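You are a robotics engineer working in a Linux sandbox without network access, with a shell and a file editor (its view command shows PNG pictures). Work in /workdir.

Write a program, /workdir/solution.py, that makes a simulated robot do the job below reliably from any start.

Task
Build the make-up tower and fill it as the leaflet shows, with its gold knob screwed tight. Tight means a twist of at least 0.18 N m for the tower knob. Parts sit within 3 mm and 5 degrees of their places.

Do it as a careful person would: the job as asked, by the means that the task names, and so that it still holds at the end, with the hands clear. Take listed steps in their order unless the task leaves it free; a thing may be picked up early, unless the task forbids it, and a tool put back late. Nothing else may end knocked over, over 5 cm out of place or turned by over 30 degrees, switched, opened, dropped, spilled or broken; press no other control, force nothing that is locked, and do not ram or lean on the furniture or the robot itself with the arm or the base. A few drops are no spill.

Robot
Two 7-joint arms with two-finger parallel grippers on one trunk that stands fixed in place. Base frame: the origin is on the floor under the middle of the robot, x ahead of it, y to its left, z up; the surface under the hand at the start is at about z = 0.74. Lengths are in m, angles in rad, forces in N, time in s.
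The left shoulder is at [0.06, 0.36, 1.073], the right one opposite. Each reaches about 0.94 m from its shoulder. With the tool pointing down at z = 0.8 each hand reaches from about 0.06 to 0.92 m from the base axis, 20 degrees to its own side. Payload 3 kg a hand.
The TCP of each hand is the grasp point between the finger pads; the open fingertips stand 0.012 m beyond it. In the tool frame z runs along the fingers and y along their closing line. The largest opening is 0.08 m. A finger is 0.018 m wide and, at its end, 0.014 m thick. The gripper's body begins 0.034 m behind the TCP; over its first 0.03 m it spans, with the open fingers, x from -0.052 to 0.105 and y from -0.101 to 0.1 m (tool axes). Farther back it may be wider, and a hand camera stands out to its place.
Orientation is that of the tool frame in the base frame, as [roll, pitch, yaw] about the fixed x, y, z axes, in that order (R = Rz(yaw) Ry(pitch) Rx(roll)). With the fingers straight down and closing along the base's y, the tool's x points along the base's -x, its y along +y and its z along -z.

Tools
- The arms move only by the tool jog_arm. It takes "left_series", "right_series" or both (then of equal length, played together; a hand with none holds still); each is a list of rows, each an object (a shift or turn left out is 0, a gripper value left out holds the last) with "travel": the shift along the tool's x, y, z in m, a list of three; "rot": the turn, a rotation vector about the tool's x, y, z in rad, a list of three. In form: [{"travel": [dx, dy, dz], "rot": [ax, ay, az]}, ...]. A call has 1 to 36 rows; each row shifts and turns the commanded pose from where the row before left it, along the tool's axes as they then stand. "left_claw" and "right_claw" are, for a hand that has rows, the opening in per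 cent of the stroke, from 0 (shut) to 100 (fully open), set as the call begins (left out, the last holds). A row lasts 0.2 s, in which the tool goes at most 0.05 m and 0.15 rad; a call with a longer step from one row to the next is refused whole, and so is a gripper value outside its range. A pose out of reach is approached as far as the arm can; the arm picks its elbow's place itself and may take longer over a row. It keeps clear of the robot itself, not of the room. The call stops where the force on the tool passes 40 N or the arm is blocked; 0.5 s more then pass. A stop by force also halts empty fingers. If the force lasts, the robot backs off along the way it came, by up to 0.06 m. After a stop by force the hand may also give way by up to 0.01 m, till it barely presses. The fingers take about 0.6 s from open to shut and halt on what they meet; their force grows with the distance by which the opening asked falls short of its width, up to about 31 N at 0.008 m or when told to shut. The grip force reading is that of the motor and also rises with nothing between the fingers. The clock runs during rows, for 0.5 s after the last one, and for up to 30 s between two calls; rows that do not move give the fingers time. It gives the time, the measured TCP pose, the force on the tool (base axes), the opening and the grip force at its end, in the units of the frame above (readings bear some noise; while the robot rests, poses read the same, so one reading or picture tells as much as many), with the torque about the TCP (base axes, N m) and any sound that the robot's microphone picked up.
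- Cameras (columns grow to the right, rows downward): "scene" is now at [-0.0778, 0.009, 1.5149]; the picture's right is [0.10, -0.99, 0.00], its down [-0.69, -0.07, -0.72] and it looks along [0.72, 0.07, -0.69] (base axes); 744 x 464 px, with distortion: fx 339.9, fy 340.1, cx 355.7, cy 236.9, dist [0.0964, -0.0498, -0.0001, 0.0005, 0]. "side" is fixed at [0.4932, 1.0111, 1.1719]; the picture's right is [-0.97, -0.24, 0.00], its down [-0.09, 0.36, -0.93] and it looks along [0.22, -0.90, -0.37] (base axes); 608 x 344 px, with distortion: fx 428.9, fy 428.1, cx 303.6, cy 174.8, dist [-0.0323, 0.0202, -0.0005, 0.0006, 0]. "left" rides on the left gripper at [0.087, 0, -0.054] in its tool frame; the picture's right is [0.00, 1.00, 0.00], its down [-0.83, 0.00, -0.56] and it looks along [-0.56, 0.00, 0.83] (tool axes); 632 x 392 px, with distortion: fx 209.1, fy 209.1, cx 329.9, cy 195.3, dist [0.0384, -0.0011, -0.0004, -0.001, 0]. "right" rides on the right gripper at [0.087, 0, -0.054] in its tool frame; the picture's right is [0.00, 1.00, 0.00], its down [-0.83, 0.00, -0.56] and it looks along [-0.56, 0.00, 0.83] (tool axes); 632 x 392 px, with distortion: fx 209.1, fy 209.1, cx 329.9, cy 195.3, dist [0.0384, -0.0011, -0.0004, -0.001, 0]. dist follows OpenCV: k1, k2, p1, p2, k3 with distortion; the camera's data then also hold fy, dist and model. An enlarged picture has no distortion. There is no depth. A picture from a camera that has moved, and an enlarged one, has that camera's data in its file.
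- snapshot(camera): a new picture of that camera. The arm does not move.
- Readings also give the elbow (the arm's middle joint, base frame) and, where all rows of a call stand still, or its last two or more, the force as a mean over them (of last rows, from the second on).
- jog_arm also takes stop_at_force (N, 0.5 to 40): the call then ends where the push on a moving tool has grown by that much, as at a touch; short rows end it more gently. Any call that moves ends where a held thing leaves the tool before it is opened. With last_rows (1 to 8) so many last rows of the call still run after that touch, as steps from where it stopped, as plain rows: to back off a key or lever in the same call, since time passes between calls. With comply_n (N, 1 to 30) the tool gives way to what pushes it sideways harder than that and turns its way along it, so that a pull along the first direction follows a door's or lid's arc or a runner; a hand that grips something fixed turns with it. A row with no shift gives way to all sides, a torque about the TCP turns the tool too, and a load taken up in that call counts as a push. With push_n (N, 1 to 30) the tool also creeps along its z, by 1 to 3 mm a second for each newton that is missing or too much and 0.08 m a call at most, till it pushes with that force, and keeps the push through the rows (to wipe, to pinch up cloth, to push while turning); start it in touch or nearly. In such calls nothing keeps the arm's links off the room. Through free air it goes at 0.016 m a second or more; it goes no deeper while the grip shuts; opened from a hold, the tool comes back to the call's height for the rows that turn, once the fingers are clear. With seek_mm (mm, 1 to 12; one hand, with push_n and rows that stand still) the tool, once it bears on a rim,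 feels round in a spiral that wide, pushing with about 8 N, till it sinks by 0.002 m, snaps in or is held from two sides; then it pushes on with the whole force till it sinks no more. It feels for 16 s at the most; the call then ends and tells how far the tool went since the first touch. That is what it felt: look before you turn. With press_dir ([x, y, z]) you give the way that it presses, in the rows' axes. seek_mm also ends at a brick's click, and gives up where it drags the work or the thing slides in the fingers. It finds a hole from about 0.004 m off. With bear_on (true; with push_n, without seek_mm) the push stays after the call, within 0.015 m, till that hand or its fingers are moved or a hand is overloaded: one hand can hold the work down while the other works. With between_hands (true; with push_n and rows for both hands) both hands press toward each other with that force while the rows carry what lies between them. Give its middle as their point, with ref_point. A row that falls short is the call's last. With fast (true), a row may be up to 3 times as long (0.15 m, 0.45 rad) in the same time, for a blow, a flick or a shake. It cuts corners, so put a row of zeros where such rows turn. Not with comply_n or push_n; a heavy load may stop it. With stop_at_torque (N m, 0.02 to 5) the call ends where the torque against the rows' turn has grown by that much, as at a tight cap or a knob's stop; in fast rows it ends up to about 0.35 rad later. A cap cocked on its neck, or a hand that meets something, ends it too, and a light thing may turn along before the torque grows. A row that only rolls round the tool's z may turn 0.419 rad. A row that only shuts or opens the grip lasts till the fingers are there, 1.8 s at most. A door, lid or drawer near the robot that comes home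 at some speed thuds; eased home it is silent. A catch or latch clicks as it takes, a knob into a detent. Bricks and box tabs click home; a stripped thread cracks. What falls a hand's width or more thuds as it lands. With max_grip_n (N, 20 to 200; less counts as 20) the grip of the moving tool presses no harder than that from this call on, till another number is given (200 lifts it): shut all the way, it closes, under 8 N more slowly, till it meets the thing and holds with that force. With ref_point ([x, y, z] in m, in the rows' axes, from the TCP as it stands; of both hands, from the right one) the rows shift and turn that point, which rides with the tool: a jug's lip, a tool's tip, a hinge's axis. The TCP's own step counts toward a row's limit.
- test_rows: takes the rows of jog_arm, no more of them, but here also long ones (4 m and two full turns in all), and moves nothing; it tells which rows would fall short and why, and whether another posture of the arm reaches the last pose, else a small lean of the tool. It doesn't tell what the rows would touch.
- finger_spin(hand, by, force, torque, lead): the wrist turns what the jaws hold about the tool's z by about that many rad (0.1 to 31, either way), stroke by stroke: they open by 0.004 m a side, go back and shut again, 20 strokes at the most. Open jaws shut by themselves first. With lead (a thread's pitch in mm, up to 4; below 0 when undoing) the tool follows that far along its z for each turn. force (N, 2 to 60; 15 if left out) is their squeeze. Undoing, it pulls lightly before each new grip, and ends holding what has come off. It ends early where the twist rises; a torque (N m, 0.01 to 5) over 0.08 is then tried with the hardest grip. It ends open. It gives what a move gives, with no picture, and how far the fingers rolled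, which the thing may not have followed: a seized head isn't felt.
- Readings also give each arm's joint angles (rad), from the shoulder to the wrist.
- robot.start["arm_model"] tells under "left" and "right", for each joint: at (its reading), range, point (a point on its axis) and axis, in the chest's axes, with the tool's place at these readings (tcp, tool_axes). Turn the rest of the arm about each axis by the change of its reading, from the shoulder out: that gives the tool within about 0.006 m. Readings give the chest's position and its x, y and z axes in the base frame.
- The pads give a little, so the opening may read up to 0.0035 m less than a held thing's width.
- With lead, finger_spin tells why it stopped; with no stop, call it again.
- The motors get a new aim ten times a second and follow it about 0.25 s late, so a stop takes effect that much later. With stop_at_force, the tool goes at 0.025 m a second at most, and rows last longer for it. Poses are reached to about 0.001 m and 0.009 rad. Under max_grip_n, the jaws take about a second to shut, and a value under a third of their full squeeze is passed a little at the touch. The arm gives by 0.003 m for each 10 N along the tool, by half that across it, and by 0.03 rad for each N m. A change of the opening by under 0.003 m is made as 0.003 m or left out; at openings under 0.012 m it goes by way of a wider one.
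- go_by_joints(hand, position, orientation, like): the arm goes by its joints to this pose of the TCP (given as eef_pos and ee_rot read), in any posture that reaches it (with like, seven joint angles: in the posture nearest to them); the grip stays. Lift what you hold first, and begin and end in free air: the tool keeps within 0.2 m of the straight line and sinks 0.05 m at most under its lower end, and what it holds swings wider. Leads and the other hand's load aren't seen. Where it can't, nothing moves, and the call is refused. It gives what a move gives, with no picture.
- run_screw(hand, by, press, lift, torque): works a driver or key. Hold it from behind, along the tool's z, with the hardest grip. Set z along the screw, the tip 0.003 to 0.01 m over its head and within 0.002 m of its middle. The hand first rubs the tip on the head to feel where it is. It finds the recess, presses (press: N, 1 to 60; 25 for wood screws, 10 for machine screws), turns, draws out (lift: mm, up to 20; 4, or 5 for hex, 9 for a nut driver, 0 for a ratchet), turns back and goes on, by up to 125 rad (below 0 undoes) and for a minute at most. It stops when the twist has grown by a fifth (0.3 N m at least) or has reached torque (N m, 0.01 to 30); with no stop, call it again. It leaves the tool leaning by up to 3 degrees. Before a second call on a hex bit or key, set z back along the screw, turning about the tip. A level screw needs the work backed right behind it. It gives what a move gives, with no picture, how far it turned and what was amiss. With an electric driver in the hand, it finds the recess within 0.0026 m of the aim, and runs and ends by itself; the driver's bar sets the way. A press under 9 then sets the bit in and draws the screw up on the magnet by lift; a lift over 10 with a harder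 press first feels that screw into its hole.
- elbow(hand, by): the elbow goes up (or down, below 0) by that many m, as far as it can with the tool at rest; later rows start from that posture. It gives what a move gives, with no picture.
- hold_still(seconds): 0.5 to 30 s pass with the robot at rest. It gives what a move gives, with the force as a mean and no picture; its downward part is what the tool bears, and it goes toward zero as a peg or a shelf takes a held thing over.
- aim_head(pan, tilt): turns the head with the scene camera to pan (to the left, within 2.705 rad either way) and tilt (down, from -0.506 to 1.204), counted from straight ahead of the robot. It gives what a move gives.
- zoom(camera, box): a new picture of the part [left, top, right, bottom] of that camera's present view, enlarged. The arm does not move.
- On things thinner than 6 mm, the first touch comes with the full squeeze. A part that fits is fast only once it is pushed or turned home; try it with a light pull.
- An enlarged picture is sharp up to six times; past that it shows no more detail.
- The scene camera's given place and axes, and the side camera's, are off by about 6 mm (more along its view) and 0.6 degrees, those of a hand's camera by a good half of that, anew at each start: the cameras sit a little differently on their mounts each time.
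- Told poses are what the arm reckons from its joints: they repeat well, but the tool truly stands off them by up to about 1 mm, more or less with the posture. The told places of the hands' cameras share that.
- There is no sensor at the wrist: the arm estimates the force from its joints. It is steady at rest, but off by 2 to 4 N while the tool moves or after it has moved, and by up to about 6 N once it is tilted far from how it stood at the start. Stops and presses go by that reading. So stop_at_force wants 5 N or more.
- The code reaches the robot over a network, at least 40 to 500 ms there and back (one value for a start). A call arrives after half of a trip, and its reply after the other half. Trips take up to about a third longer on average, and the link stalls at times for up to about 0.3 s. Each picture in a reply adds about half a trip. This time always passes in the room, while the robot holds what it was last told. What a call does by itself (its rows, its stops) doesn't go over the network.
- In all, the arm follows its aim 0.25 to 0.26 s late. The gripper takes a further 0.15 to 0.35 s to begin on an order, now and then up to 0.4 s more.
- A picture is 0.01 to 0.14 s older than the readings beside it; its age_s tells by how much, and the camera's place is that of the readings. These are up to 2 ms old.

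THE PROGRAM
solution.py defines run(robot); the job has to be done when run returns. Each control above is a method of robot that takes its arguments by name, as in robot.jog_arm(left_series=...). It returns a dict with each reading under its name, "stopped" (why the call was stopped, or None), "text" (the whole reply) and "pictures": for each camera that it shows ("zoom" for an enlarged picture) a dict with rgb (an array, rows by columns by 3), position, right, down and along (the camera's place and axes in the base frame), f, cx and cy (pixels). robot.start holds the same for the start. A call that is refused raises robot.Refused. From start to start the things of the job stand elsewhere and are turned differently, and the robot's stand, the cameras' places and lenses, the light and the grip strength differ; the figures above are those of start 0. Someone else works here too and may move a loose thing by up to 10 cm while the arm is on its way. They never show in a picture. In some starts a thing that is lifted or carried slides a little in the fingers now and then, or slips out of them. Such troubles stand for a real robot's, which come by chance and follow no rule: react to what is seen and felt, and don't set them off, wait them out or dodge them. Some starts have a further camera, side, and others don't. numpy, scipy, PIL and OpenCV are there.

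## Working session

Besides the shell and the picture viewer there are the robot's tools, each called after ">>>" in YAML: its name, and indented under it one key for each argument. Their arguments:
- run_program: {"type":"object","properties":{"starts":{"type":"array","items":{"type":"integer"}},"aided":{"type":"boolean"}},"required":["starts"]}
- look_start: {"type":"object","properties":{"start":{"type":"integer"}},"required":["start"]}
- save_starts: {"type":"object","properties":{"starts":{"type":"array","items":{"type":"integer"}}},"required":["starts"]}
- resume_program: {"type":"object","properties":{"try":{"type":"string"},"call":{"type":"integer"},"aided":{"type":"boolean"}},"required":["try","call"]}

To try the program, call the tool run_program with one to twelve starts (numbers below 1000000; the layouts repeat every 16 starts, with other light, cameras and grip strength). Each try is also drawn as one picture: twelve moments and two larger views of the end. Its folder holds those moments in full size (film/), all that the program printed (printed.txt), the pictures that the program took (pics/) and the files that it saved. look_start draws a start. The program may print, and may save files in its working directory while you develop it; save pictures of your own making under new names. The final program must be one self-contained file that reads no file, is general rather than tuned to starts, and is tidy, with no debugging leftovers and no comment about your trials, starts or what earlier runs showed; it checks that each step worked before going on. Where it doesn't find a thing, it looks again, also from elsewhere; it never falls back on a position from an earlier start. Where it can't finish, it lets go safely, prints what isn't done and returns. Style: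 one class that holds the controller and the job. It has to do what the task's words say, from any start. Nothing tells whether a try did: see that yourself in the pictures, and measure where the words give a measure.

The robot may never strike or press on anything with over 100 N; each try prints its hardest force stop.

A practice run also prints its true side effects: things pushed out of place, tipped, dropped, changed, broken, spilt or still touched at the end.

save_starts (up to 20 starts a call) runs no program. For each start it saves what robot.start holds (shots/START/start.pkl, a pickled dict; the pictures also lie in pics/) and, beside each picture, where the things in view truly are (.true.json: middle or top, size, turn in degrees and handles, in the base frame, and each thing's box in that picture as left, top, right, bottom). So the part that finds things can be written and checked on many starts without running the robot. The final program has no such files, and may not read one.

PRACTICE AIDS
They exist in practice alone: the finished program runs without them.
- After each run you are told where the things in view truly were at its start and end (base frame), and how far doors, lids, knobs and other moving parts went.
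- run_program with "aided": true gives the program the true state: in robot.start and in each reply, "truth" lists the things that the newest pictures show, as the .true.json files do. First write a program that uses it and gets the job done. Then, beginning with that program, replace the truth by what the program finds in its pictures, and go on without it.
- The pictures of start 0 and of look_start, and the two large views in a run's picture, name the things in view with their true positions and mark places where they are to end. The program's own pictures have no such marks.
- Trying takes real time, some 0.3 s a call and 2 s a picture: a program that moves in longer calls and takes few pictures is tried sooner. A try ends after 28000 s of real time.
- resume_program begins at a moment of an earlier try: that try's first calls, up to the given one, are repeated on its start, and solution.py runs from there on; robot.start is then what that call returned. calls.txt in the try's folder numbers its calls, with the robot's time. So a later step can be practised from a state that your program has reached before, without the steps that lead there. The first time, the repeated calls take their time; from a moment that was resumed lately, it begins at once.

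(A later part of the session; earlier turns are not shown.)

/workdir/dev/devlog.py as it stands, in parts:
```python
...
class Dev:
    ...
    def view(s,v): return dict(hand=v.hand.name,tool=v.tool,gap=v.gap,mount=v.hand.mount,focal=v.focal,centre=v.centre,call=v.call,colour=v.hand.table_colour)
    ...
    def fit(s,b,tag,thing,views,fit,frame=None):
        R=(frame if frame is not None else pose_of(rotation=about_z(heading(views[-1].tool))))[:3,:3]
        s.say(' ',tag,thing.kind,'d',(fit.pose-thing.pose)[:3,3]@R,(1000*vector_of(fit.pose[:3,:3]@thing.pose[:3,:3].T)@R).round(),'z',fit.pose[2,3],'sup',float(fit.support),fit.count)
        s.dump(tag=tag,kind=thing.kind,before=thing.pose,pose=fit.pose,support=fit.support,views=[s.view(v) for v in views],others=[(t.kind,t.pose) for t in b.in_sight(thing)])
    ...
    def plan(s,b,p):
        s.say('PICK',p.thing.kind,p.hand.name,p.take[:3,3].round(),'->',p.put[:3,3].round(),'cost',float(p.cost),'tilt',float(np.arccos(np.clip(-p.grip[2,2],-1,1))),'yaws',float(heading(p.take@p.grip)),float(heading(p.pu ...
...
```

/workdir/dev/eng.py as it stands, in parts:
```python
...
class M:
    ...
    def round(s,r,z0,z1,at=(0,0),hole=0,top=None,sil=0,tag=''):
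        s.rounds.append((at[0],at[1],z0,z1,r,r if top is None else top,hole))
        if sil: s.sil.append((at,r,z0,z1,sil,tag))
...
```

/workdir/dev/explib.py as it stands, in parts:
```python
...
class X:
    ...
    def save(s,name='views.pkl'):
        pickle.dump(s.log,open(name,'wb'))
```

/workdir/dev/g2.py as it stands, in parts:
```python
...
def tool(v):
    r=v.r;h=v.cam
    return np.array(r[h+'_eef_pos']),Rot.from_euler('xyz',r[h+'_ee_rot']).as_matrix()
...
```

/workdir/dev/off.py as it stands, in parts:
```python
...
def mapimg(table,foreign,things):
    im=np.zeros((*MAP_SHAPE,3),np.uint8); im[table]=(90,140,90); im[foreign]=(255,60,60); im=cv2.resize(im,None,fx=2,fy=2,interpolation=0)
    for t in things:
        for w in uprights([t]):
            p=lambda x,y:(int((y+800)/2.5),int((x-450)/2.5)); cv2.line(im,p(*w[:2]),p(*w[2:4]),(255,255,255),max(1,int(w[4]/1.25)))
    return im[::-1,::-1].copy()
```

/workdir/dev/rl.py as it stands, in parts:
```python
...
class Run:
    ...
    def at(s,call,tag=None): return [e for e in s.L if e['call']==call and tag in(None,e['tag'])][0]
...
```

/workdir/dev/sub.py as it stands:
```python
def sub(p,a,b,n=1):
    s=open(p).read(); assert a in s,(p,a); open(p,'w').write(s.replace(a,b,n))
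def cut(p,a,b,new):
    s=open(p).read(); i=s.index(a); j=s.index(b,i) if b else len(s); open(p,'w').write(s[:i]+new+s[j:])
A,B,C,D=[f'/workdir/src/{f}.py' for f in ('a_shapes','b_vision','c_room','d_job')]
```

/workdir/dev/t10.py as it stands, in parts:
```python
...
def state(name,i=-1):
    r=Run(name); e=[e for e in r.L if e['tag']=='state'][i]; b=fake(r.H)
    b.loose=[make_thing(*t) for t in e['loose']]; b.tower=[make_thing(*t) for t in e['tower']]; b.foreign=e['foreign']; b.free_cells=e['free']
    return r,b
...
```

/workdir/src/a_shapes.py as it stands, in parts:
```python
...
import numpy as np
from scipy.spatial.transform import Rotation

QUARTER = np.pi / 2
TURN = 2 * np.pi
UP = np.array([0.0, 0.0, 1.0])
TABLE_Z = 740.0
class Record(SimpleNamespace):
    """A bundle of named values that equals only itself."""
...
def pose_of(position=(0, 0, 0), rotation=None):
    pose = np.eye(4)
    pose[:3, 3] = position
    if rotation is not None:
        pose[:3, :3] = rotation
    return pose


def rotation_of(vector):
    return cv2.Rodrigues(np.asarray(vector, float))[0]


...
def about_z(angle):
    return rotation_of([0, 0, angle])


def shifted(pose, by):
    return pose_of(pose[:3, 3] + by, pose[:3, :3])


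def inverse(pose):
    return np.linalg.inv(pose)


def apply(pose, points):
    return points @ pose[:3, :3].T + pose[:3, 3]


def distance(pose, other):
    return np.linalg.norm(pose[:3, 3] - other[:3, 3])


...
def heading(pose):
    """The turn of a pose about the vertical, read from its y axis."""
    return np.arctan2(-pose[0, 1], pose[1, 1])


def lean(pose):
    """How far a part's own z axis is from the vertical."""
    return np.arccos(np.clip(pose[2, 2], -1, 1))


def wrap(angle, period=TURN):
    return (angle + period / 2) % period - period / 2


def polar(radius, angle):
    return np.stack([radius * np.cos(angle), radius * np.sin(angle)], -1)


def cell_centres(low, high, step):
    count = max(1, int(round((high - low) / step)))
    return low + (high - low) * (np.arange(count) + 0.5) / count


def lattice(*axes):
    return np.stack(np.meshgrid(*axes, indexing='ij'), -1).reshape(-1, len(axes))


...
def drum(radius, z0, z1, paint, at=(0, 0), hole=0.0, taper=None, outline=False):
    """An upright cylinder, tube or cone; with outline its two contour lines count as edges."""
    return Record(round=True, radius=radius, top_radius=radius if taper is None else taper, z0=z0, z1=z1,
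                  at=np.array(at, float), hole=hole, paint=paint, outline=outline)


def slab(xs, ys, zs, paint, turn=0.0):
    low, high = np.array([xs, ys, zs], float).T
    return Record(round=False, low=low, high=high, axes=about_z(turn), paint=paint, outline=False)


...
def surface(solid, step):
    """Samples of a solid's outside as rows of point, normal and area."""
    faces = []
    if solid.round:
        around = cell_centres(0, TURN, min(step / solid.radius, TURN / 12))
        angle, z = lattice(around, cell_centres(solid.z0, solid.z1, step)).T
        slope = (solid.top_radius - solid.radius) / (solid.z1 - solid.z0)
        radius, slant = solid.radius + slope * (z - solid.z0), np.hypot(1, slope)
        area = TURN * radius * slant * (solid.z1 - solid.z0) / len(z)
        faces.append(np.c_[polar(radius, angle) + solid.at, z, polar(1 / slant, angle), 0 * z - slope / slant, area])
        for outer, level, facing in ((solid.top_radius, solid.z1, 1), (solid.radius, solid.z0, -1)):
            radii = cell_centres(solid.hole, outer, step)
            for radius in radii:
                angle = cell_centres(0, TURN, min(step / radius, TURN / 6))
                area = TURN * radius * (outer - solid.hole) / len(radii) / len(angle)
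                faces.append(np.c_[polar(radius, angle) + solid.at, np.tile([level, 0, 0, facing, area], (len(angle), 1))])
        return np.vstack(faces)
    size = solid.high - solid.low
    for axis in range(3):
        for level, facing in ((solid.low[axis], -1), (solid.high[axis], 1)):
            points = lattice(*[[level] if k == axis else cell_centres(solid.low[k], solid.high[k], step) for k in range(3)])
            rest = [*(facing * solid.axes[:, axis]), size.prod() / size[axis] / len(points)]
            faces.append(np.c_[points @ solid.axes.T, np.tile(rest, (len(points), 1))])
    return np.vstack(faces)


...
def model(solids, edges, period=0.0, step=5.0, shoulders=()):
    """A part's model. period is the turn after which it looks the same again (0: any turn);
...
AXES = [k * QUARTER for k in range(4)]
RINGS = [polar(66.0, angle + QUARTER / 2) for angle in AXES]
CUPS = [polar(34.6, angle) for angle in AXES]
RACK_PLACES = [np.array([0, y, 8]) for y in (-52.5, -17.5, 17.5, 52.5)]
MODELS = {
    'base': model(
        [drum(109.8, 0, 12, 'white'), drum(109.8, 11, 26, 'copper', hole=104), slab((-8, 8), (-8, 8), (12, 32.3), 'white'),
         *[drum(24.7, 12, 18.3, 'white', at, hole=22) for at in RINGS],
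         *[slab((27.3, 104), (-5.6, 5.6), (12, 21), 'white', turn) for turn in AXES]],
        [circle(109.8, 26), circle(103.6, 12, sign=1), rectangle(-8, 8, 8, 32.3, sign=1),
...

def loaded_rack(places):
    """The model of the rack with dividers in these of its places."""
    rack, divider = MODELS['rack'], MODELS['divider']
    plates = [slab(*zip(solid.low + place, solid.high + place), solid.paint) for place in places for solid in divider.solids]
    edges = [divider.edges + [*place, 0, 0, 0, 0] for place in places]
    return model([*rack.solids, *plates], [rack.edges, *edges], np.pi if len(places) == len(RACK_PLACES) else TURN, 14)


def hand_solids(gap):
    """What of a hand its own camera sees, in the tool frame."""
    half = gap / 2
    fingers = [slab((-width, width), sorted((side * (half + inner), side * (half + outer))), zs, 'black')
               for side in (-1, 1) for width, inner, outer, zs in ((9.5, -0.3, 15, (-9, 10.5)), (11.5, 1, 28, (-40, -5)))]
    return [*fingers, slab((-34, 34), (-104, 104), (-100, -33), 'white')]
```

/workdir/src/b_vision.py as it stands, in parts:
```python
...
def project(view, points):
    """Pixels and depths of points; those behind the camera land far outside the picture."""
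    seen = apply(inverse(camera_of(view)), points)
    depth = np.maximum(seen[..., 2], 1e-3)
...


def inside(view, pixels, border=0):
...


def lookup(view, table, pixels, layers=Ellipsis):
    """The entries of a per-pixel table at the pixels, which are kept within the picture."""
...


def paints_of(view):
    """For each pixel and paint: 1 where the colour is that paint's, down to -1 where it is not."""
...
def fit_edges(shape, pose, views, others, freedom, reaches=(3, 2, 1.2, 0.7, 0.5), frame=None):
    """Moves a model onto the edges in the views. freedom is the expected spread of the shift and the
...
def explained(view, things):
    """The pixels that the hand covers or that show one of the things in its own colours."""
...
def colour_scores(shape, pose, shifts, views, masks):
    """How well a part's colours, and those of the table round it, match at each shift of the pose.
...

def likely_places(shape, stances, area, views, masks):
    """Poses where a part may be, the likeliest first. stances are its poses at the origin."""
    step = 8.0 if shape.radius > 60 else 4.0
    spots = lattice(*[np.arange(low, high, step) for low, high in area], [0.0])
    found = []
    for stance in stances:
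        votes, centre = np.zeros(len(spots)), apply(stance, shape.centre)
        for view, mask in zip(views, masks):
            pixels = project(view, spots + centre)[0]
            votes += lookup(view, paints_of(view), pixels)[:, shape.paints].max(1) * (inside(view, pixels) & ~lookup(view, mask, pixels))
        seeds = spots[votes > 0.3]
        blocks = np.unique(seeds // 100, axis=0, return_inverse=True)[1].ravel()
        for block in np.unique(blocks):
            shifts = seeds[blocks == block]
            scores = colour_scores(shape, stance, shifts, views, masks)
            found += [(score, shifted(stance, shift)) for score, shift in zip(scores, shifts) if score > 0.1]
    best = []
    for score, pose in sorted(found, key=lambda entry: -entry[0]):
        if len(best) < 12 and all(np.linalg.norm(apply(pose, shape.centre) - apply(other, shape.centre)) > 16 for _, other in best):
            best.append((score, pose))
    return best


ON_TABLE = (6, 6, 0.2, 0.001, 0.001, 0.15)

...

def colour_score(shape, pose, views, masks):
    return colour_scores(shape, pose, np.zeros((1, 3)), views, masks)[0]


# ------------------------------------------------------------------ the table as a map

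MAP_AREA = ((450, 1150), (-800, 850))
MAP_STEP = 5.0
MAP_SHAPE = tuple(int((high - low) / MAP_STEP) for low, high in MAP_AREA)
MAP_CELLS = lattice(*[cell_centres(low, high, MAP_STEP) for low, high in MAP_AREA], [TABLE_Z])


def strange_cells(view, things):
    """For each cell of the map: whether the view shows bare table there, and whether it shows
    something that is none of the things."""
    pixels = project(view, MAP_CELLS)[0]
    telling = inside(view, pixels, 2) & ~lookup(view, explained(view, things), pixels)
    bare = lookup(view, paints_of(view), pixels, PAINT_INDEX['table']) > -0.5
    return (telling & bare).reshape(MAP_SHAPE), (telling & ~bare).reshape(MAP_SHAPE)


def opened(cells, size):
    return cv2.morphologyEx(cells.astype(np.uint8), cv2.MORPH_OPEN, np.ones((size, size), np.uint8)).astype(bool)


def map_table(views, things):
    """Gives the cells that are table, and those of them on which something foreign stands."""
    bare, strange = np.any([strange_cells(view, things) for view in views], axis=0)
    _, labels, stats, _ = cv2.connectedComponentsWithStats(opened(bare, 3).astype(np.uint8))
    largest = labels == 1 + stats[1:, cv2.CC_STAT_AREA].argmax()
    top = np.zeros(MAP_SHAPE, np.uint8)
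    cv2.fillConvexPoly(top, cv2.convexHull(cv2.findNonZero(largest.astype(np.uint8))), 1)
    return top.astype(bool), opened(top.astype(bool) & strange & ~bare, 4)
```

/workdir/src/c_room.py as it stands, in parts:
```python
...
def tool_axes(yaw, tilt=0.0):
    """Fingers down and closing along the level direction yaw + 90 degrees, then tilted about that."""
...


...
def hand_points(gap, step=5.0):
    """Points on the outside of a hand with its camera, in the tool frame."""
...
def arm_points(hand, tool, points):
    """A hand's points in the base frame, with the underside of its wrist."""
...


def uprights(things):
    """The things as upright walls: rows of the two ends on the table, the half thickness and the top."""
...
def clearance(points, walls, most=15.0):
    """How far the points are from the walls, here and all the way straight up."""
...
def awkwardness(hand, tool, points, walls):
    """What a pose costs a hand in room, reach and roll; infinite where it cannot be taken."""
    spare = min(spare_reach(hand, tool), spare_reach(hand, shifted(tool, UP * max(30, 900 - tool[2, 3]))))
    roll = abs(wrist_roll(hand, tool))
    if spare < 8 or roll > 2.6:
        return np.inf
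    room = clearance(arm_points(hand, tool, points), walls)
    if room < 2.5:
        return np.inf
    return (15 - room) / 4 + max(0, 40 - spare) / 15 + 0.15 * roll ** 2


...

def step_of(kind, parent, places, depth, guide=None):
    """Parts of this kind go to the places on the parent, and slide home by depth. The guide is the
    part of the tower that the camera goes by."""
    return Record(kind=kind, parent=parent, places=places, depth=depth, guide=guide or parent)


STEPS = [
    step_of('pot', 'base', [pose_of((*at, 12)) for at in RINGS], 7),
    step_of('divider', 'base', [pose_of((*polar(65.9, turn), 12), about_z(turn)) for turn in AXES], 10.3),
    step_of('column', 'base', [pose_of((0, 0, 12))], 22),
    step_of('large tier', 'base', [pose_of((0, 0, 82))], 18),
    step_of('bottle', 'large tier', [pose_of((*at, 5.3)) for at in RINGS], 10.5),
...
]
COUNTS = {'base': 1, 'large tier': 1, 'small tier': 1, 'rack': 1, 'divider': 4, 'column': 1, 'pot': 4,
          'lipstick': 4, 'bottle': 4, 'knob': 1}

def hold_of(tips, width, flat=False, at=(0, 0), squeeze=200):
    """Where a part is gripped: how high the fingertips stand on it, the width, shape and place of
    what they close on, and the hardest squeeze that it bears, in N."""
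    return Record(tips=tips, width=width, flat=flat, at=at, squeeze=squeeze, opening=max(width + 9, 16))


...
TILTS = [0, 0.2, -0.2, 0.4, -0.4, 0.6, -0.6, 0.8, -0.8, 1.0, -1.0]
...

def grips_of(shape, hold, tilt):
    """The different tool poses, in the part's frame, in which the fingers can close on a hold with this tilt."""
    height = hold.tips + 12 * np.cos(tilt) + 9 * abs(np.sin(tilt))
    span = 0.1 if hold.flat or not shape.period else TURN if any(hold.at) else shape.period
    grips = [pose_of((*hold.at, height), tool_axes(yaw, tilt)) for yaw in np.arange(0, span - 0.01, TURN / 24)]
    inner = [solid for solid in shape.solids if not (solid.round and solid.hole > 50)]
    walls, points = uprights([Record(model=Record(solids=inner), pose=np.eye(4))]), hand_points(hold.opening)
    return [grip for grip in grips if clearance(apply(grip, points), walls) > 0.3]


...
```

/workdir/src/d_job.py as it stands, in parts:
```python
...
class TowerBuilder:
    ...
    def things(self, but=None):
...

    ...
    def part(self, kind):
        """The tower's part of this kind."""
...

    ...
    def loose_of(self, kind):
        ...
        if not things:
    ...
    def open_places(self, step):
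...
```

```bash
cd /workdir && cat > dev/t11.py <<'E'
__name__='x'
exec(open('/workdir/dev/t10.py').read())
ims=[]
for name in ('016_start7','016_start6'):
    r,b=state(name); e=[e for e in r.L if e['tag']=='map' and e['call']<=[x for x in r.L if x['tag']=='state'][-1]['call']][-1]
    ims.append(mapimg(e['table'],e['foreign'],b.things()))
    f=b.foreign; print(f[(abs(f[:,1])<500)][:,:2].round().tolist()[:60])
Image.fromarray(np.vstack(ims)).save('/tmp/m.png')
E
python dev/t11.py
```

```text
[[1012.0, -72.0], [1028.0, -78.0], [1042.0, -78.0], [1058.0, -78.0], [1072.0, -82.0], [1088.0, -82.0], [1102.0, -82.0], [1118.0, -82.0], [1132.0, -88.0], [1148.0, -88.0], [1148.0, -72.0], [1148.0, -58.0], [1148.0, -42.0], [1148.0, -28.0], [1148.0, -12.0], [1148.0, 2.0], [1148.0, 18.0], [1148.0, 32.0], [1148.0, 48.0], [1148.0, 62.0], [1148.0, 78.0], [1148.0, 92.0], [1148.0, 108.0], [1148.0, 122.0], [1148.0, 138.0], [1148.0, 152.0], [1148.0, 168.0], [1148.0, 182.0], [1148.0, 198.0], [1148.0, 212.0], [1148.0, 228.0], [1148.0, 242.0], [1148.0, 258.0], [1148.0, 272.0], [1148.0, 288.0], [1148.0, 302.0], [1148.0, 318.0], [1142.0, 328.0], [1128.0, 332.0], [1112.0, 332.0], [1098.0, 332.0], [1082.0, 332.0], [1068.0, 332.0], [1052.0, 338.0], [1038.0, 338.0], [1038.0, 322.0], [1038.0, 308.0], [1038.0, 292.0], [1032.0, 278.0], [1032.0, 262.0], [1032.0, 248.0], [1032.0, 232.0], [1032.0, 218.0], [1032.0, 202.0], [1028.0, 188.0], [1028.0, 172.0], [1028.0, 158.0], [1028.0, 142.0], [1028.0, 128.0], [1022.0, 112.0]]
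[[978.0, 292.0], [982.0, 278.0], [982.0, 262.0], [982.0, 248.0], [988.0, 232.0], [988.0, 218.0], [988.0, 202.0], [992.0, 188.0], [992.0, 172.0], [992.0, 158.0], [992.0, 142.0], [998.0, 128.0], [998.0, 112.0], [998.0, 98.0], [1002.0, 82.0], [1002.0, 68.0], [1002.0, 52.0], [1002.0, 38.0], [1008.0, 22.0], [1008.0, 8.0], [1008.0, -8.0], [1012.0, -22.0], [1012.0, -38.0], [1012.0, -52.0], [1018.0, -68.0], [1018.0, -82.0], [1022.0, -98.0], [1038.0, -98.0], [1052.0, -98.0], [1068.0, -98.0], [1082.0, -98.0], [1098.0, -92.0], [1112.0, -92.0], [1128.0, -92.0], [1142.0, -88.0], [1148.0, -78.0], [1148.0, -62.0], [1148.0, -48.0], [1148.0, -32.0], [1148.0, -18.0], [1148.0, -2.0], [1148.0, 12.0], [1148.0, 28.0], [1148.0, 42.0], [1148.0, 58.0], [1148.0, 72.0], [1148.0, 88.0], [1148.0, 102.0], [1138.0, 112.0], [1142.0, 128.0], [1142.0, 142.0], [1142.0, 158.0], [1142.0, 172.0], [1142.0, 188.0], [1142.0, 202.0], [1142.0, 218.0], [1142.0, 232.0], [1132.0, 238.0], [1128.0, 252.0], [1142.0, 252.0]]
```

View /tmp/m.png

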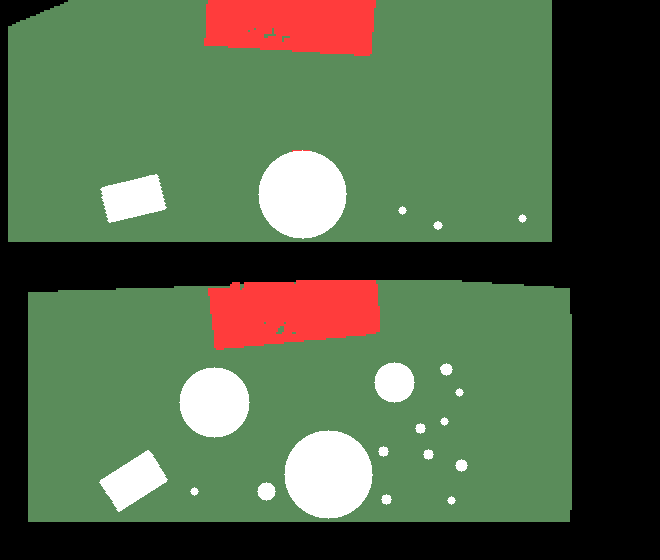

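```bash
cd /workdir && for s in 016_start5 016_start6; do echo $s; grep -E "PICK (pot|base|small)|SETBACK|SLID| survey " runs/$s/log.txt | cut -c1-330 | head -20; done; grep -B2 "SLID" runs/016_start5/log.txt; cat > /tmp/a.py <<'E'
__name__='x'
exec(open('/workdir/dev/t10.py').read())
r,b=state('016_start6'); f=b.foreign; print(f[(abs(f[:,1])<590)&(f[:,0]<950)][:,:2].round().tolist())
t=time.time(); print(b.plan(b.loose_of('pot')[0],b.open_places(STEPS[0])).cost,time.time()-t)
E
python /tmp/a.py
```

```text
016_start5
[42 59] survey bas81/93 (46/48) lar74/83 (74/83) sma63/81 (9/21) rac78/87 (48/71) div[0.88 0.83 0.83 0.84] col70/88 pot82/81 pot78/84 pot79/82 pot69/76 lip58/79 lip45/81 lip48/75 lip34/70 bot69/88 bot71/85 bot70/85 bot62/89 kno70/91 missing {}
[42 59 real 76] PICK base right [663.  10. 741.] -> [658.  -2. 740.] cost 0.04 tilt 0.00 yaws 0.87 1.57
[64 108 real 118] PICK pot left [663. 536. 740.] -> [704.  44. 752.] cost 2.26 tilt 0.00 yaws -0.52 -1.31
[88 145 real 156] PICK pot left [744. 249. 741.] -> [611. -50. 752.] cost 2.30 tilt 0.00 yaws -1.05 -1.57
[111 175 real 190] PICK pot left [897. 278. 741.] -> [705. -49. 752.] cost 6.70 tilt 0.40 yaws -0.26 -1.04
[134 207 real 225] PICK pot left [878. 151. 741.] -> [611.  44. 752.] cost 6.87 tilt 0.40 yaws -0.26 -1.05
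[398 542 real 635] PICK small tier right [ 844. -253.  741.] -> [657.  -4. 884.] cost 2.65 tilt 0.20 yaws -0.15 1.58
[401 546] SETBACK a small tier has been moved
[409 553] survey (sma-41/20) sma67/83 (20/20) rac77/98 lip40/81 lip44/76 lip44/72 lip29/73 kno62/91 missing {}
[409 553 real 654] PICK small tier right [ 855. -196.  741.] -> [657.  -4. 884.] cost 4.01 tilt 0.20 yaws -0.16 1.58
[515 844]   SLID lipstick
016_start6
[42 75] survey bas81/92 (69/49) lar76/91 (53/40) sma62/86 rac49/91 (47/78) div[0.61 0.6  0.17 0.26] col73/97 (24/41) pot82/83 pot78/87 pot68/79 pot82/64 lip61/87 lip67/76 lip51/87 lip43/78 bot73/89 bot69/92 bot69/90 bot66/90 (22/10) kno71/88 missing {}
[42 75 real 80] PICK pot left [586.  18. 741.] -> [662. 202. 740.] cost 1.60 tilt 0.20 yaws -1.31 -1.05
[54 116] SETBACK a pot has been moved
[61 124] survey bas64/48 lar73/88 sma64/85 rac51/93 div[0.63 0.63 0.23 0.25] col74/97 pot81/81 pot81/66 pot71/75 lip64/89 lip64/81 lip50/84 lip44/79 bot70/90 bot67/90 bot68/88 bot66/89 kno72/87 missing {}
[96 191 real 191] PICK base left [784.  82. 740.] -> [662.  28. 740.] cost 1.23 tilt 0.00 yaws -1.69 -1.57
[103 204] SETBACK the base is not where it was
[111 215] survey bas80/93 lar76/91 sma62/83 rac48/91 div[0.51 0.52 0.1  0.23] col74/97 pot81/84 pot79/79 pot79/70 pot69/79 lip64/87 lip54/85 lip50/75 (lip10/78) (lip16/77) bot71/91 bot69/90 bot70/85 bot65/89 kno71/87 missing {'lipstick': 1}
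[121 240] survey bas85/94 lar76/89 sma69/83 rac48/92 div[0.51 0.52 0.11 0.23] col78/97 pot84/85 pot69/79 pot54/75 pot56/73 lip65/88 lip59/79 lip55/80 (lip16/77) bot73/87 bot72/86 bot71/87 bot69/86 kno70/87 missing {'lipstick': 1}
[131 273] survey bas83/93 lar76/90 sma69/83 rac73/88 div[0.68 0.69 0.32 0.53] col78/97 pot69/79 pot54/84 pot40/74 pot34/72 lip65/88 lip63/79 lip58/80 lip38/82 bot72/88 bot72/87 bot73/86 bot72/86 kno73/86 missing {}
[131 273 real 268] PICK base left [786.  77. 740.] -> [662.  28. 740.] cost 1.44 tilt 0.00 yaws -1.75 -1.57
[153 328 real 316] PICK pot left [801. 496. 740.] -> [710.  74. 752.] cost 2.28 tilt 0.00 yaws -0.52 -1.31
[176 373 real 360] PICK pot left [709. 292. 741.] -> [616. -19. 752.] cost 2.43 tilt 0.00 yaws -0.01 -1.31
[198 415 real 400] PICK pot left [599. 267. 740.] -> [710. -19. 753.] cost 4.46 tilt 0.20 yaws -1.11 -1.31
[222 465] SETBACK there is no way to take the pot to its place
[230 479] survey lar76/91 sma62/85 rac55/91 div[0.68 0.67 0.26 0.31] col74/97 pot74/88 lip61/87 lip49/85 lip49/80 lip26/78 bot67/90 bot66/90 bot66/90 bot66/88 kno72/93 missing {}
[230 479 real 469] PICK pot left [622. 183. 741.] -> [616.  74. 753.] cost 2.31 tilt 0.00 yaws -1.18 -1.05
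[497 954 real 1023] PICK small tier right [ 894. -136.  740.] -> [663.  27. 884.] cost 7.69 tilt 0.60 yaws -0.13 1.56
[515 844]   grip lipstick d [ 0.03 -1.03  0.17] [-14.  -0.   0.] z 951.65 sup 0.92 116
[515 844]     near 0.87 moved 1.02
[515 844]   SLID lipstick
[[608.0, 178.0], [622.0, 178.0], [628.0, 192.0], [622.0, 202.0], [608.0, 198.0], [608.0, 182.0]]
inf 0.6433718204498291
```

```bash
cd /workdir && cat > /tmp/a.py <<'E'
__name__='x'
exec(open('/workdir/dev/t10.py').read())
r=Run('016_start6'); e=r.at(121,'survey'); views=[r.view(d) for d in e['views']]
ims=[]
for pose in [pose_of((622,363,740)),pose_of((599,266,740))]:
  for v in views:
    u=project(v,pose[:3,3]+[0,0,30])[0]
    if inside(v,u,10):
        x,y=u.astype(int); c=cv2.copyMakeBorder(v.rgb,60,60,60,60,0)[y:y+120,x:x+120]; ims.append(cv2.resize(c,None,fx=2,fy=2))
        print(round(colour_score(MODELS['lipstick'],pose,[v],[explained(v,[])]),2),end=' ')
k=[c for c in r.pic if c<=54][-1]; ims2=np.array(Image.open(r.pic[k]).convert('RGB'))
top=np.hstack(ims); W=max(top.shape[1],ims2.shape[1]); pad=lambda a:cv2.copyMakeBorder(a,0,0,0,W-a.shape[1],0)
Image.fromarray(np.vstack([pad(top),pad(ims2)])).save('/tmp/m.png'); print(views[0].rgb.shape)
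E
python /tmp/a.py
```

```text
0.06 -0.68 -0.67 (389, 632, 3)
```

View /tmp/m.png

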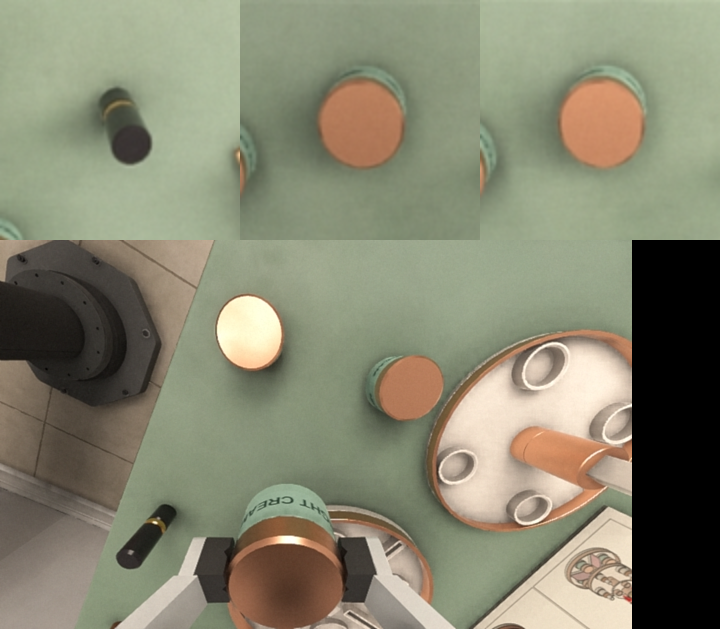

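```bash
cd /workdir && mkdir -p bak && cp -r src bak/src_016 && cat > /tmp/p.py <<'E'
exec(open('/workdir/dev/sub.py').read())
# ---------------- shapes
cut(A,'def loaded_rack(places):','def hand_solids','''def placed(solid, pose):
    """A solid after a shift and a turn about the vertical."""
    if solid.round:
        *at, z = apply(pose, np.r_[solid.at, 0])
        return drum(solid.radius, solid.z0 + z, solid.z1 + z, solid.paint, at, solid.hole, solid.top_radius, solid.outline)
    turn = heading(pose) + heading(solid.axes)
    by = pose[:3, 3] @ about_z(turn)
    return slab(*zip(solid.low + by, solid.high + by), solid.paint, turn)


def assembly(parts, period=TURN):
    """One model of several upright parts, each given as its model and its pose."""
    solids = [placed(solid, pose) for shape, pose in parts for solid in shape.solids]
    edges = [np.c_[apply(pose, shape.edges[:, :3]), shape.edges[:, 3:6] @ pose[:3, :3].T, shape.edges[:, 6]] for shape, pose in parts]
    return model(solids, edges, period, 14)


def loaded_rack(places):
    """The model of the rack with dividers in these of its places."""
    dividers = [(MODELS['divider'], pose_of(place)) for place in places]
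    return assembly([(MODELS['rack'], np.eye(4)), *dividers], TURN if len(places) % len(RACK_PLACES) else np.pi)


''')
# ---------------- vision
cut(B,'def likely_places(','ON_TABLE = ','''def colour_votes(shape, points, views, masks):
    """How many of the views show one of a part's paints at each point, less those that show something else."""
    votes = np.zeros(len(points))
    for view, mask in zip(views, masks):
        pixels = project(view, points)[0]
        votes += lookup(view, paints_of(view)[..., shape.paints].max(-1), pixels) * (inside(view, pixels) & ~lookup(view, mask, pixels))
    return votes


def best_apart(points, scores, apart, most):
    """The indices of the points with the highest scores that lie well apart."""
    scores, best = np.array(scores, float), []
    while len(best) < most and np.isfinite(scores).any():
        best.append(scores.argmax())
        scores[np.linalg.norm(points - points[best[-1]], axis=1) < apart] = -np.inf
    return best


def likely_places(shape, stances, area, views, masks, most):
    """Poses where a standing part may be, the likeliest first. stances are its poses at the origin."""
    step = 8.0 if shape.radius > 60 else 4.0
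    spots = lattice(*[np.arange(low, high, step) for low, high in area], [0.0])
    seeds = spots[colour_votes(shape, spots + apply(stances[0], shape.centre), views, masks) > 0.3]
    blocks = np.unique(seeds // 100, axis=0, return_inverse=True)[1].ravel()
    poses, scores = [], []
    for stance, block in product(stances, np.unique(blocks)):
        shifts = seeds[blocks == block]
        for score, shift in zip(colour_scores(shape, stance, shifts, views, masks), shifts):
            if score > 0.05:
                poses.append(shifted(stance, shift))
                scores.append(score)
    return [poses[i] for i in best_apart(np.array([pose[:3, 3] for pose in poses]), scores, 16, most)]


def likely_spots(shape, points, views, masks, most):
    """Those of the points round which the views show the most of a part's paints."""
    votes = colour_votes(shape, points, views, masks)
    points, votes = points[votes > 1], votes[votes > 1]
    clusters = cKDTree(points).query_ball_point(points, 20) if len(points) else []
    scores = [(votes[cluster] ** 2).sum() for cluster in clusters]
    return [np.average(points[clusters[i]], 0, votes[clusters[i]] ** 2) for i in best_apart(points, scores, 60, most)]


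''')
sub(B,'''def colour_score(shape, pose, views, masks):
    return colour_scores(shape, pose, np.zeros((1, 3)), views, masks)[0]
''','''def colour_score(shape, pose, views, masks):
    return colour_scores(shape, pose, np.zeros((1, 3)), views, masks)[0]


def attitudes_of(shape, step=0.4):
    """Rotations, about a step apart, that cover the ways in which a part can lie. Wide parts stay upright."""
    leans = np.linspace(0, np.pi, 1 + 2 * round(QUARTER / step))
    spins = cell_centres(0, shape.period, step if shape.period > QUARTER else QUARTER / 2)
    return [about_z(yaw) @ rotation_of([0, angle, 0]) @ about_z(spin) for angle in (leans if shape.radius < 40 else leans[:2])
            for yaw in cell_centres(0, TURN, step / max(np.sin(angle), 1e-6)) for spin in spins]


def fit_any_attitude(shape, spot, views, masks, others):
    """Fits a part that lies in any way near a spot: first its colours, ever more finely, then its edges."""
    def best_shift(centre, rotation, reach, count):
        pose = pose_of(centre - rotation @ shape.centre, rotation)
        shifts = lattice(*[np.linspace(-reach, reach, count)] * 3)
        shifts[:, 2] = np.maximum(shifts[:, 2], TABLE_Z - apply(pose, shape.hull)[:, 2].min())
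        scores = colour_scores(shape, pose, shifts, views, masks)
        return Record(score=scores.max(), centre=centre + shifts[scores.argmax()], rotation=rotation)

    guesses = sorted((best_shift(spot, rotation, 18, 7) for rotation in attitudes_of(shape)), key=lambda guess: -guess.score)
    fits = []
    for guess in guesses[:10]:
        for angle in (0.2, 0.1, 0.05):
            for axis in np.eye(3):
                guess = max((best_shift(guess.centre, rotation_of(turn * axis) @ guess.rotation, 20 * angle, 3)
                             for turn in (0, -angle, angle)), key=lambda option: option.score)
        frame = pose_of(guess.centre, guess.rotation)
        freedom = (4, 4, 4, 0.1, 0.1, 0.2 * (shape.period > 0))
        fits.append(fit_edges(shape, frame @ pose_of(-shape.centre), views, others, freedom, (3, 2, 2, 2, 1.2, 0.7, 0.5), frame))
        fits[-1].colour = colour_score(shape, fits[-1].pose, views, masks)
    return max(fits, key=lambda fit: fit.colour + fit.support)


def is_convincing(fit):
    return fit.colour > 0.1 and fit.support > 0.4 and fit.colour + fit.support > 0.9
''')
sub(B,'''    return top.astype(bool), opened(top.astype(bool) & strange & ~bare, 4)''','''    known = np.zeros(len(MAP_CELLS), bool)
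    for thing in things:
        known |= np.linalg.norm((MAP_CELLS - apply(thing.pose, thing.model.centre))[:, :2], axis=1) < thing.model.radius + 20
    return top.astype(bool), opened(top.astype(bool) & strange & ~bare & ~known.reshape(MAP_SHAPE), 4)''')
sub(A,'from scipy.spatial.transform import Rotation','from scipy.spatial import cKDTree\nfrom scipy.spatial.transform import Rotation')
# ---------------- room
sub(C,'''            if solid.round:
                ends = apply(thing.pose, np.array([[*solid.at, solid.z0], [*solid.at, solid.z1]]))
''','''            if solid.round and solid.hole > 50:
                rim = apply(thing.pose, np.c_[polar((solid.radius + solid.hole) / 2, np.linspace(0, TURN, 21)), np.full(21, solid.z1)])
                rows += [[*first[:2], *second[:2], 3.5, max(first[2], second[2])] for first, second in zip(rim, rim[1:])]
            elif solid.round:
                ends = apply(thing.pose, np.array([[*solid.at, solid.z0], [*solid.at, solid.z1]]))
''')
sub(C,'''    room = clearance(arm_points(hand, tool, points), walls)
    if room < 2.5:
        return np.inf
''','''    points = arm_points(hand, tool, points)
    behind_tips = 12 - (points - tool[:3, 3]) @ tool[:3, 2]
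    if (points[:, 2] < TABLE_Z + 0.05 * behind_tips).any():
        return np.inf
    room = clearance(points, walls)
    if room < 2.5:
        return np.inf
''')
cut(C,'def step_of(','COUNTS = ','''def step_of(kind, parent, places, depth, beyond=4.0):
    """Parts of this kind go to the places on the parent. They slide home by depth, and are pushed
    toward a point that lies beyond that."""
    return Record(kind=kind, parent=parent, places=places, depth=depth, beyond=beyond)


STEPS = [
    step_of('pot', 'base', [pose_of((*at, 12)) for at in RINGS], 7),
    step_of('divider', 'base', [pose_of((*polar(65.9, turn), 12), about_z(turn)) for turn in AXES], 10.3),
    step_of('column', 'base', [pose_of((0, 0, 12))], 22),
    step_of('large tier', 'base', [pose_of((0, 0, 82))], 18),
    step_of('bottle', 'large tier', [pose_of((*at, 5.3)) for at in RINGS], 10.5, 1.5),
    step_of('small tier', 'large tier', [pose_of((0, 0, 62))], 42),
    step_of('knob', 'large tier', [pose_of((0, 0, 92))], 11, 1),
    step_of('lipstick', 'small tier', [pose_of((*at, 5)) for at in CUPS], 11, 1.5),
]
''')
cut(C,'def hold_of(','TILTS = ','''def hold_of(height, width, flat=None, at=(0, 0), squeeze=200):
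    """Where a part is gripped: how high on it, the width and place of what the fingers close on,
    the axis across its faces if that is flat, and the hardest squeeze that it bears, in N."""
    return Record(height=height, width=width, flat=flat, at=at, squeeze=squeeze, opening=max(width + 9, 16),
                  points=hand_points(max(width + 9, 16)))


# Holds of standing parts; the height is that of the fingertips.
HOLDS = {'base': hold_of(21.8, 16, 'y'), 'pot': hold_of(20, 43, squeeze=20), 'divider': hold_of(24, 4, 'y'),
         'column': hold_of(49, 32), 'large tier': hold_of(65, 16, 'y'), 'bottle': hold_of(38.5, 16, squeeze=28),
         'small tier': hold_of(16.8, 30), 'knob': hold_of(3, 29), 'lipstick': hold_of(47.5, 20, squeeze=28)}
# Holds off the middle, by which a part that stands too far away is fetched nearer.
FETCHING_HOLDS = {'small tier': hold_of(6.5, 26, at=CUPS[0]), 'large tier': hold_of(7.5, 33.4, at=RINGS[0])}
# Holds of fallen parts; the height is that at which the pads touch.
FALLEN_HOLDS = {
    'base': [hold_of(29, 16, axis) for axis in 'xy'],
    'pot': [hold_of(height, 43, squeeze=20) for height in (10, 20, 32)] + [hold_of(20, 40, 'z', squeeze=20)],
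    'divider': [hold_of(height, 70, 'x') for height in (8, 20, 32)] + [hold_of(height, 4, 'y') for height in (10, 35)],
    'column': [hold_of(height, 32) for height in (15, 35, 58)],
    'large tier': [hold_of(77, 16, axis) for axis in 'xy'],
    'bottle': [hold_of(height, width, squeeze=28) for height, width in ((10, 27), (24, 27), (46, 16))] + [hold_of(27, 54, 'z', squeeze=28)],
    'small tier': [hold_of(25, 30)],
    'knob': [hold_of(height, 29) for height in (5, 10, 15)] + [hold_of(11, 22, 'z')],
    'lipstick': [hold_of(height, 20, squeeze=28) for height in (12, 34, 54)] + [hold_of(34, 68, 'z', squeeze=28)],
}
''')
cut(C,'def grips_of(',None,'''def has_fallen(thing):
    return lean(thing.pose) > 0.1


def sits_at(thing, place):
    """Whether a part is where it belongs, and upright and turned as it should be."""
    turn = wrap(heading(thing.pose) - heading(place), thing.model.period) if thing.model.period else 0
    return distance(thing.pose, place) < 3 and lean(thing.pose) < 0.07 and abs(turn) < 0.085


def grips_of(shape, hold, tilt):
    """The different tool poses, in the part's frame, in which the fingers can close on a hold with this tilt."""
    height = hold.height + 12 * np.cos(tilt) + 9 * abs(np.sin(tilt))
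    span = 0.1 if hold.flat or not shape.period else TURN if any(hold.at) else shape.period
    grips = [pose_of((*hold.at, height), tool_axes(yaw, tilt)) for yaw in np.arange(0, span - 0.01, TURN / 24)]
    walls = uprights([Record(model=shape, pose=np.eye(4))])
    return [grip for grip in grips if clearance(apply(grip, hold.points), walls) > 0.3]


def centred(hold, grip):
    """A part's pose in the tool frame once the fingers have closed on it and lined it up."""
    at, closing = np.array([*hold.at, hold.height]), grip[1, :3]
    lined_up = np.round(closing) if hold.flat else closing * [1, 1, 0]
    rotation = grip[:3, :3] @ rotation_of(np.cross(lined_up, closing))
    return pose_of(apply(grip, at) * [1, 0, 1] - rotation @ at, rotation)


def turns_of(shape):
    """The turns about its own axis after which a part fits its place again."""
    return [pose_of(rotation=about_z(turn)) for turn in np.arange(0, TURN - 0.01, shape.period or TURN / 24)]


def standing_options(thing, goals, fetching):
    """The ways to take a standing part to one of the goals. Each has a cost, a hold, a grip, and the
    part's alike poses to choose from where it is taken and where it is put."""
    turns = turns_of(thing.model)
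    takes, puts = [thing.pose @ turn for turn in turns], [goal @ turn for goal in goals for turn in turns]
    holds = [(HOLDS[thing.kind], 0)] + [(hold, 6) for kind, hold in FETCHING_HOLDS.items() if fetching and kind == thing.kind]
    return [Record(cost=cost + 8 * abs(tilt), hold=hold, grip=grip, takes=takes, puts=puts)
            for (hold, cost), tilt in product(holds, TILTS if fetching or thing.kind != 'knob' else [0])
            for grip in grips_of(thing.model, hold, tilt)]


def closing_lines(thing, hold):
    """The nearly level directions along which the fingers can close on a hold of a fallen part."""
    axis = thing.pose[:3, 'xyz'.index(hold.flat or 'z')]
    if hold.flat:
        lines = [axis, -axis]
    else:
        across = np.cross(axis, UP + [1e-6, 0, 0])
        lines = [rotation_of(turn * axis) @ across / np.linalg.norm(across) for turn in np.arange(0, TURN, TURN / 12)]
    return [closing for closing in lines if abs(closing[2]) < (0.6 if hold.flat else 0.3)]


def fallen_grips(thing, hold):
    """Tool poses in the frame of a fallen part, each with a cost. The part may lie off the pads'
    middle, toward their lowest corner, so that the fingers keep above what it lies on."""
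    for closing, tilt in product(closing_lines(thing, hold), np.arange(-1.1, 1.11, 0.1)):
        yaw, roll = np.arctan2(-closing[0], closing[1]), np.arcsin(closing[2])
        axes = about_z(yaw) @ rotation_of([roll, 0, 0]) @ tool_axes(0, tilt)
        corner = np.array([9 * np.clip(3 * tilt, -1, 1), 0, 12])
        for share in (0, 0.3, 0.55, 0.87) if hold.width == 70 else (0, 0.3, 0.55):
            grip = inverse(thing.pose) @ pose_of(apply(thing.pose, UP * hold.height) - axes @ (share * corner), axes)
            if apply(inverse(grip), thing.model.hull)[:, 2].min() > -31:
                yield 2 * share + 4 * tilt ** 2 + abs(hold.height - thing.model.centre[2]) / 30, grip


def fallen_options(thing, spots):
    """The ways to set a fallen part down on one of the spots: upright; or leaning, if it is squat
    enough to settle; or else lying with its top toward the robot, to be stood up from there."""
    shape, options = thing.model, []
    for hold in FALLEN_HOLDS[thing.kind]:
        leans = [(0, 0)] + [(side * 0.3, 3) for side in (-1, 1) if thing.kind in ('pot', 'knob')]
        if shape.radius < 40 and hold.flat != 'y':
            leans += [(side * (QUARTER + off), 25 + 5 * abs(off)) for side in (-1, 1) for off in (0, -0.3, 0.3)]
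        for cost, grip in fallen_grips(thing, hold):
            upright = np.arctan2(-grip[2, 0], -grip[2, 2])
            for tilt, extra in [(0, 27)] if hold.flat == 'z' else [(wrap(upright + angle), extra) for angle, extra in leans]:
                stance = tool_axes(0, tilt) @ grip[:3, :3].T
                middle = stance @ shape.centre
                stance = pose_of((-middle[0], -middle[1], -(shape.hull @ stance[2]).min()), stance)
                if abs(tilt) < 1.15 and apply(stance @ grip, hold.points)[:, 2].min() > 0:
                    stances = [pose_of(rotation=about_z(turn)) @ stance for turn in np.arange(0, TURN, TURN / 12)]
                    puts = [spot @ stance for spot in spots for stance in stances if extra < 20 or stance[0, 2] < -0.7]
                    options.append(Record(cost=cost + extra + 4 * tilt ** 2, hold=hold, grip=grip, takes=[thing.pose], puts=puts))
    return sorted(options, key=lambda option: option.cost)
''')
E
python /tmp/p.py
```

```text
(no output)
```

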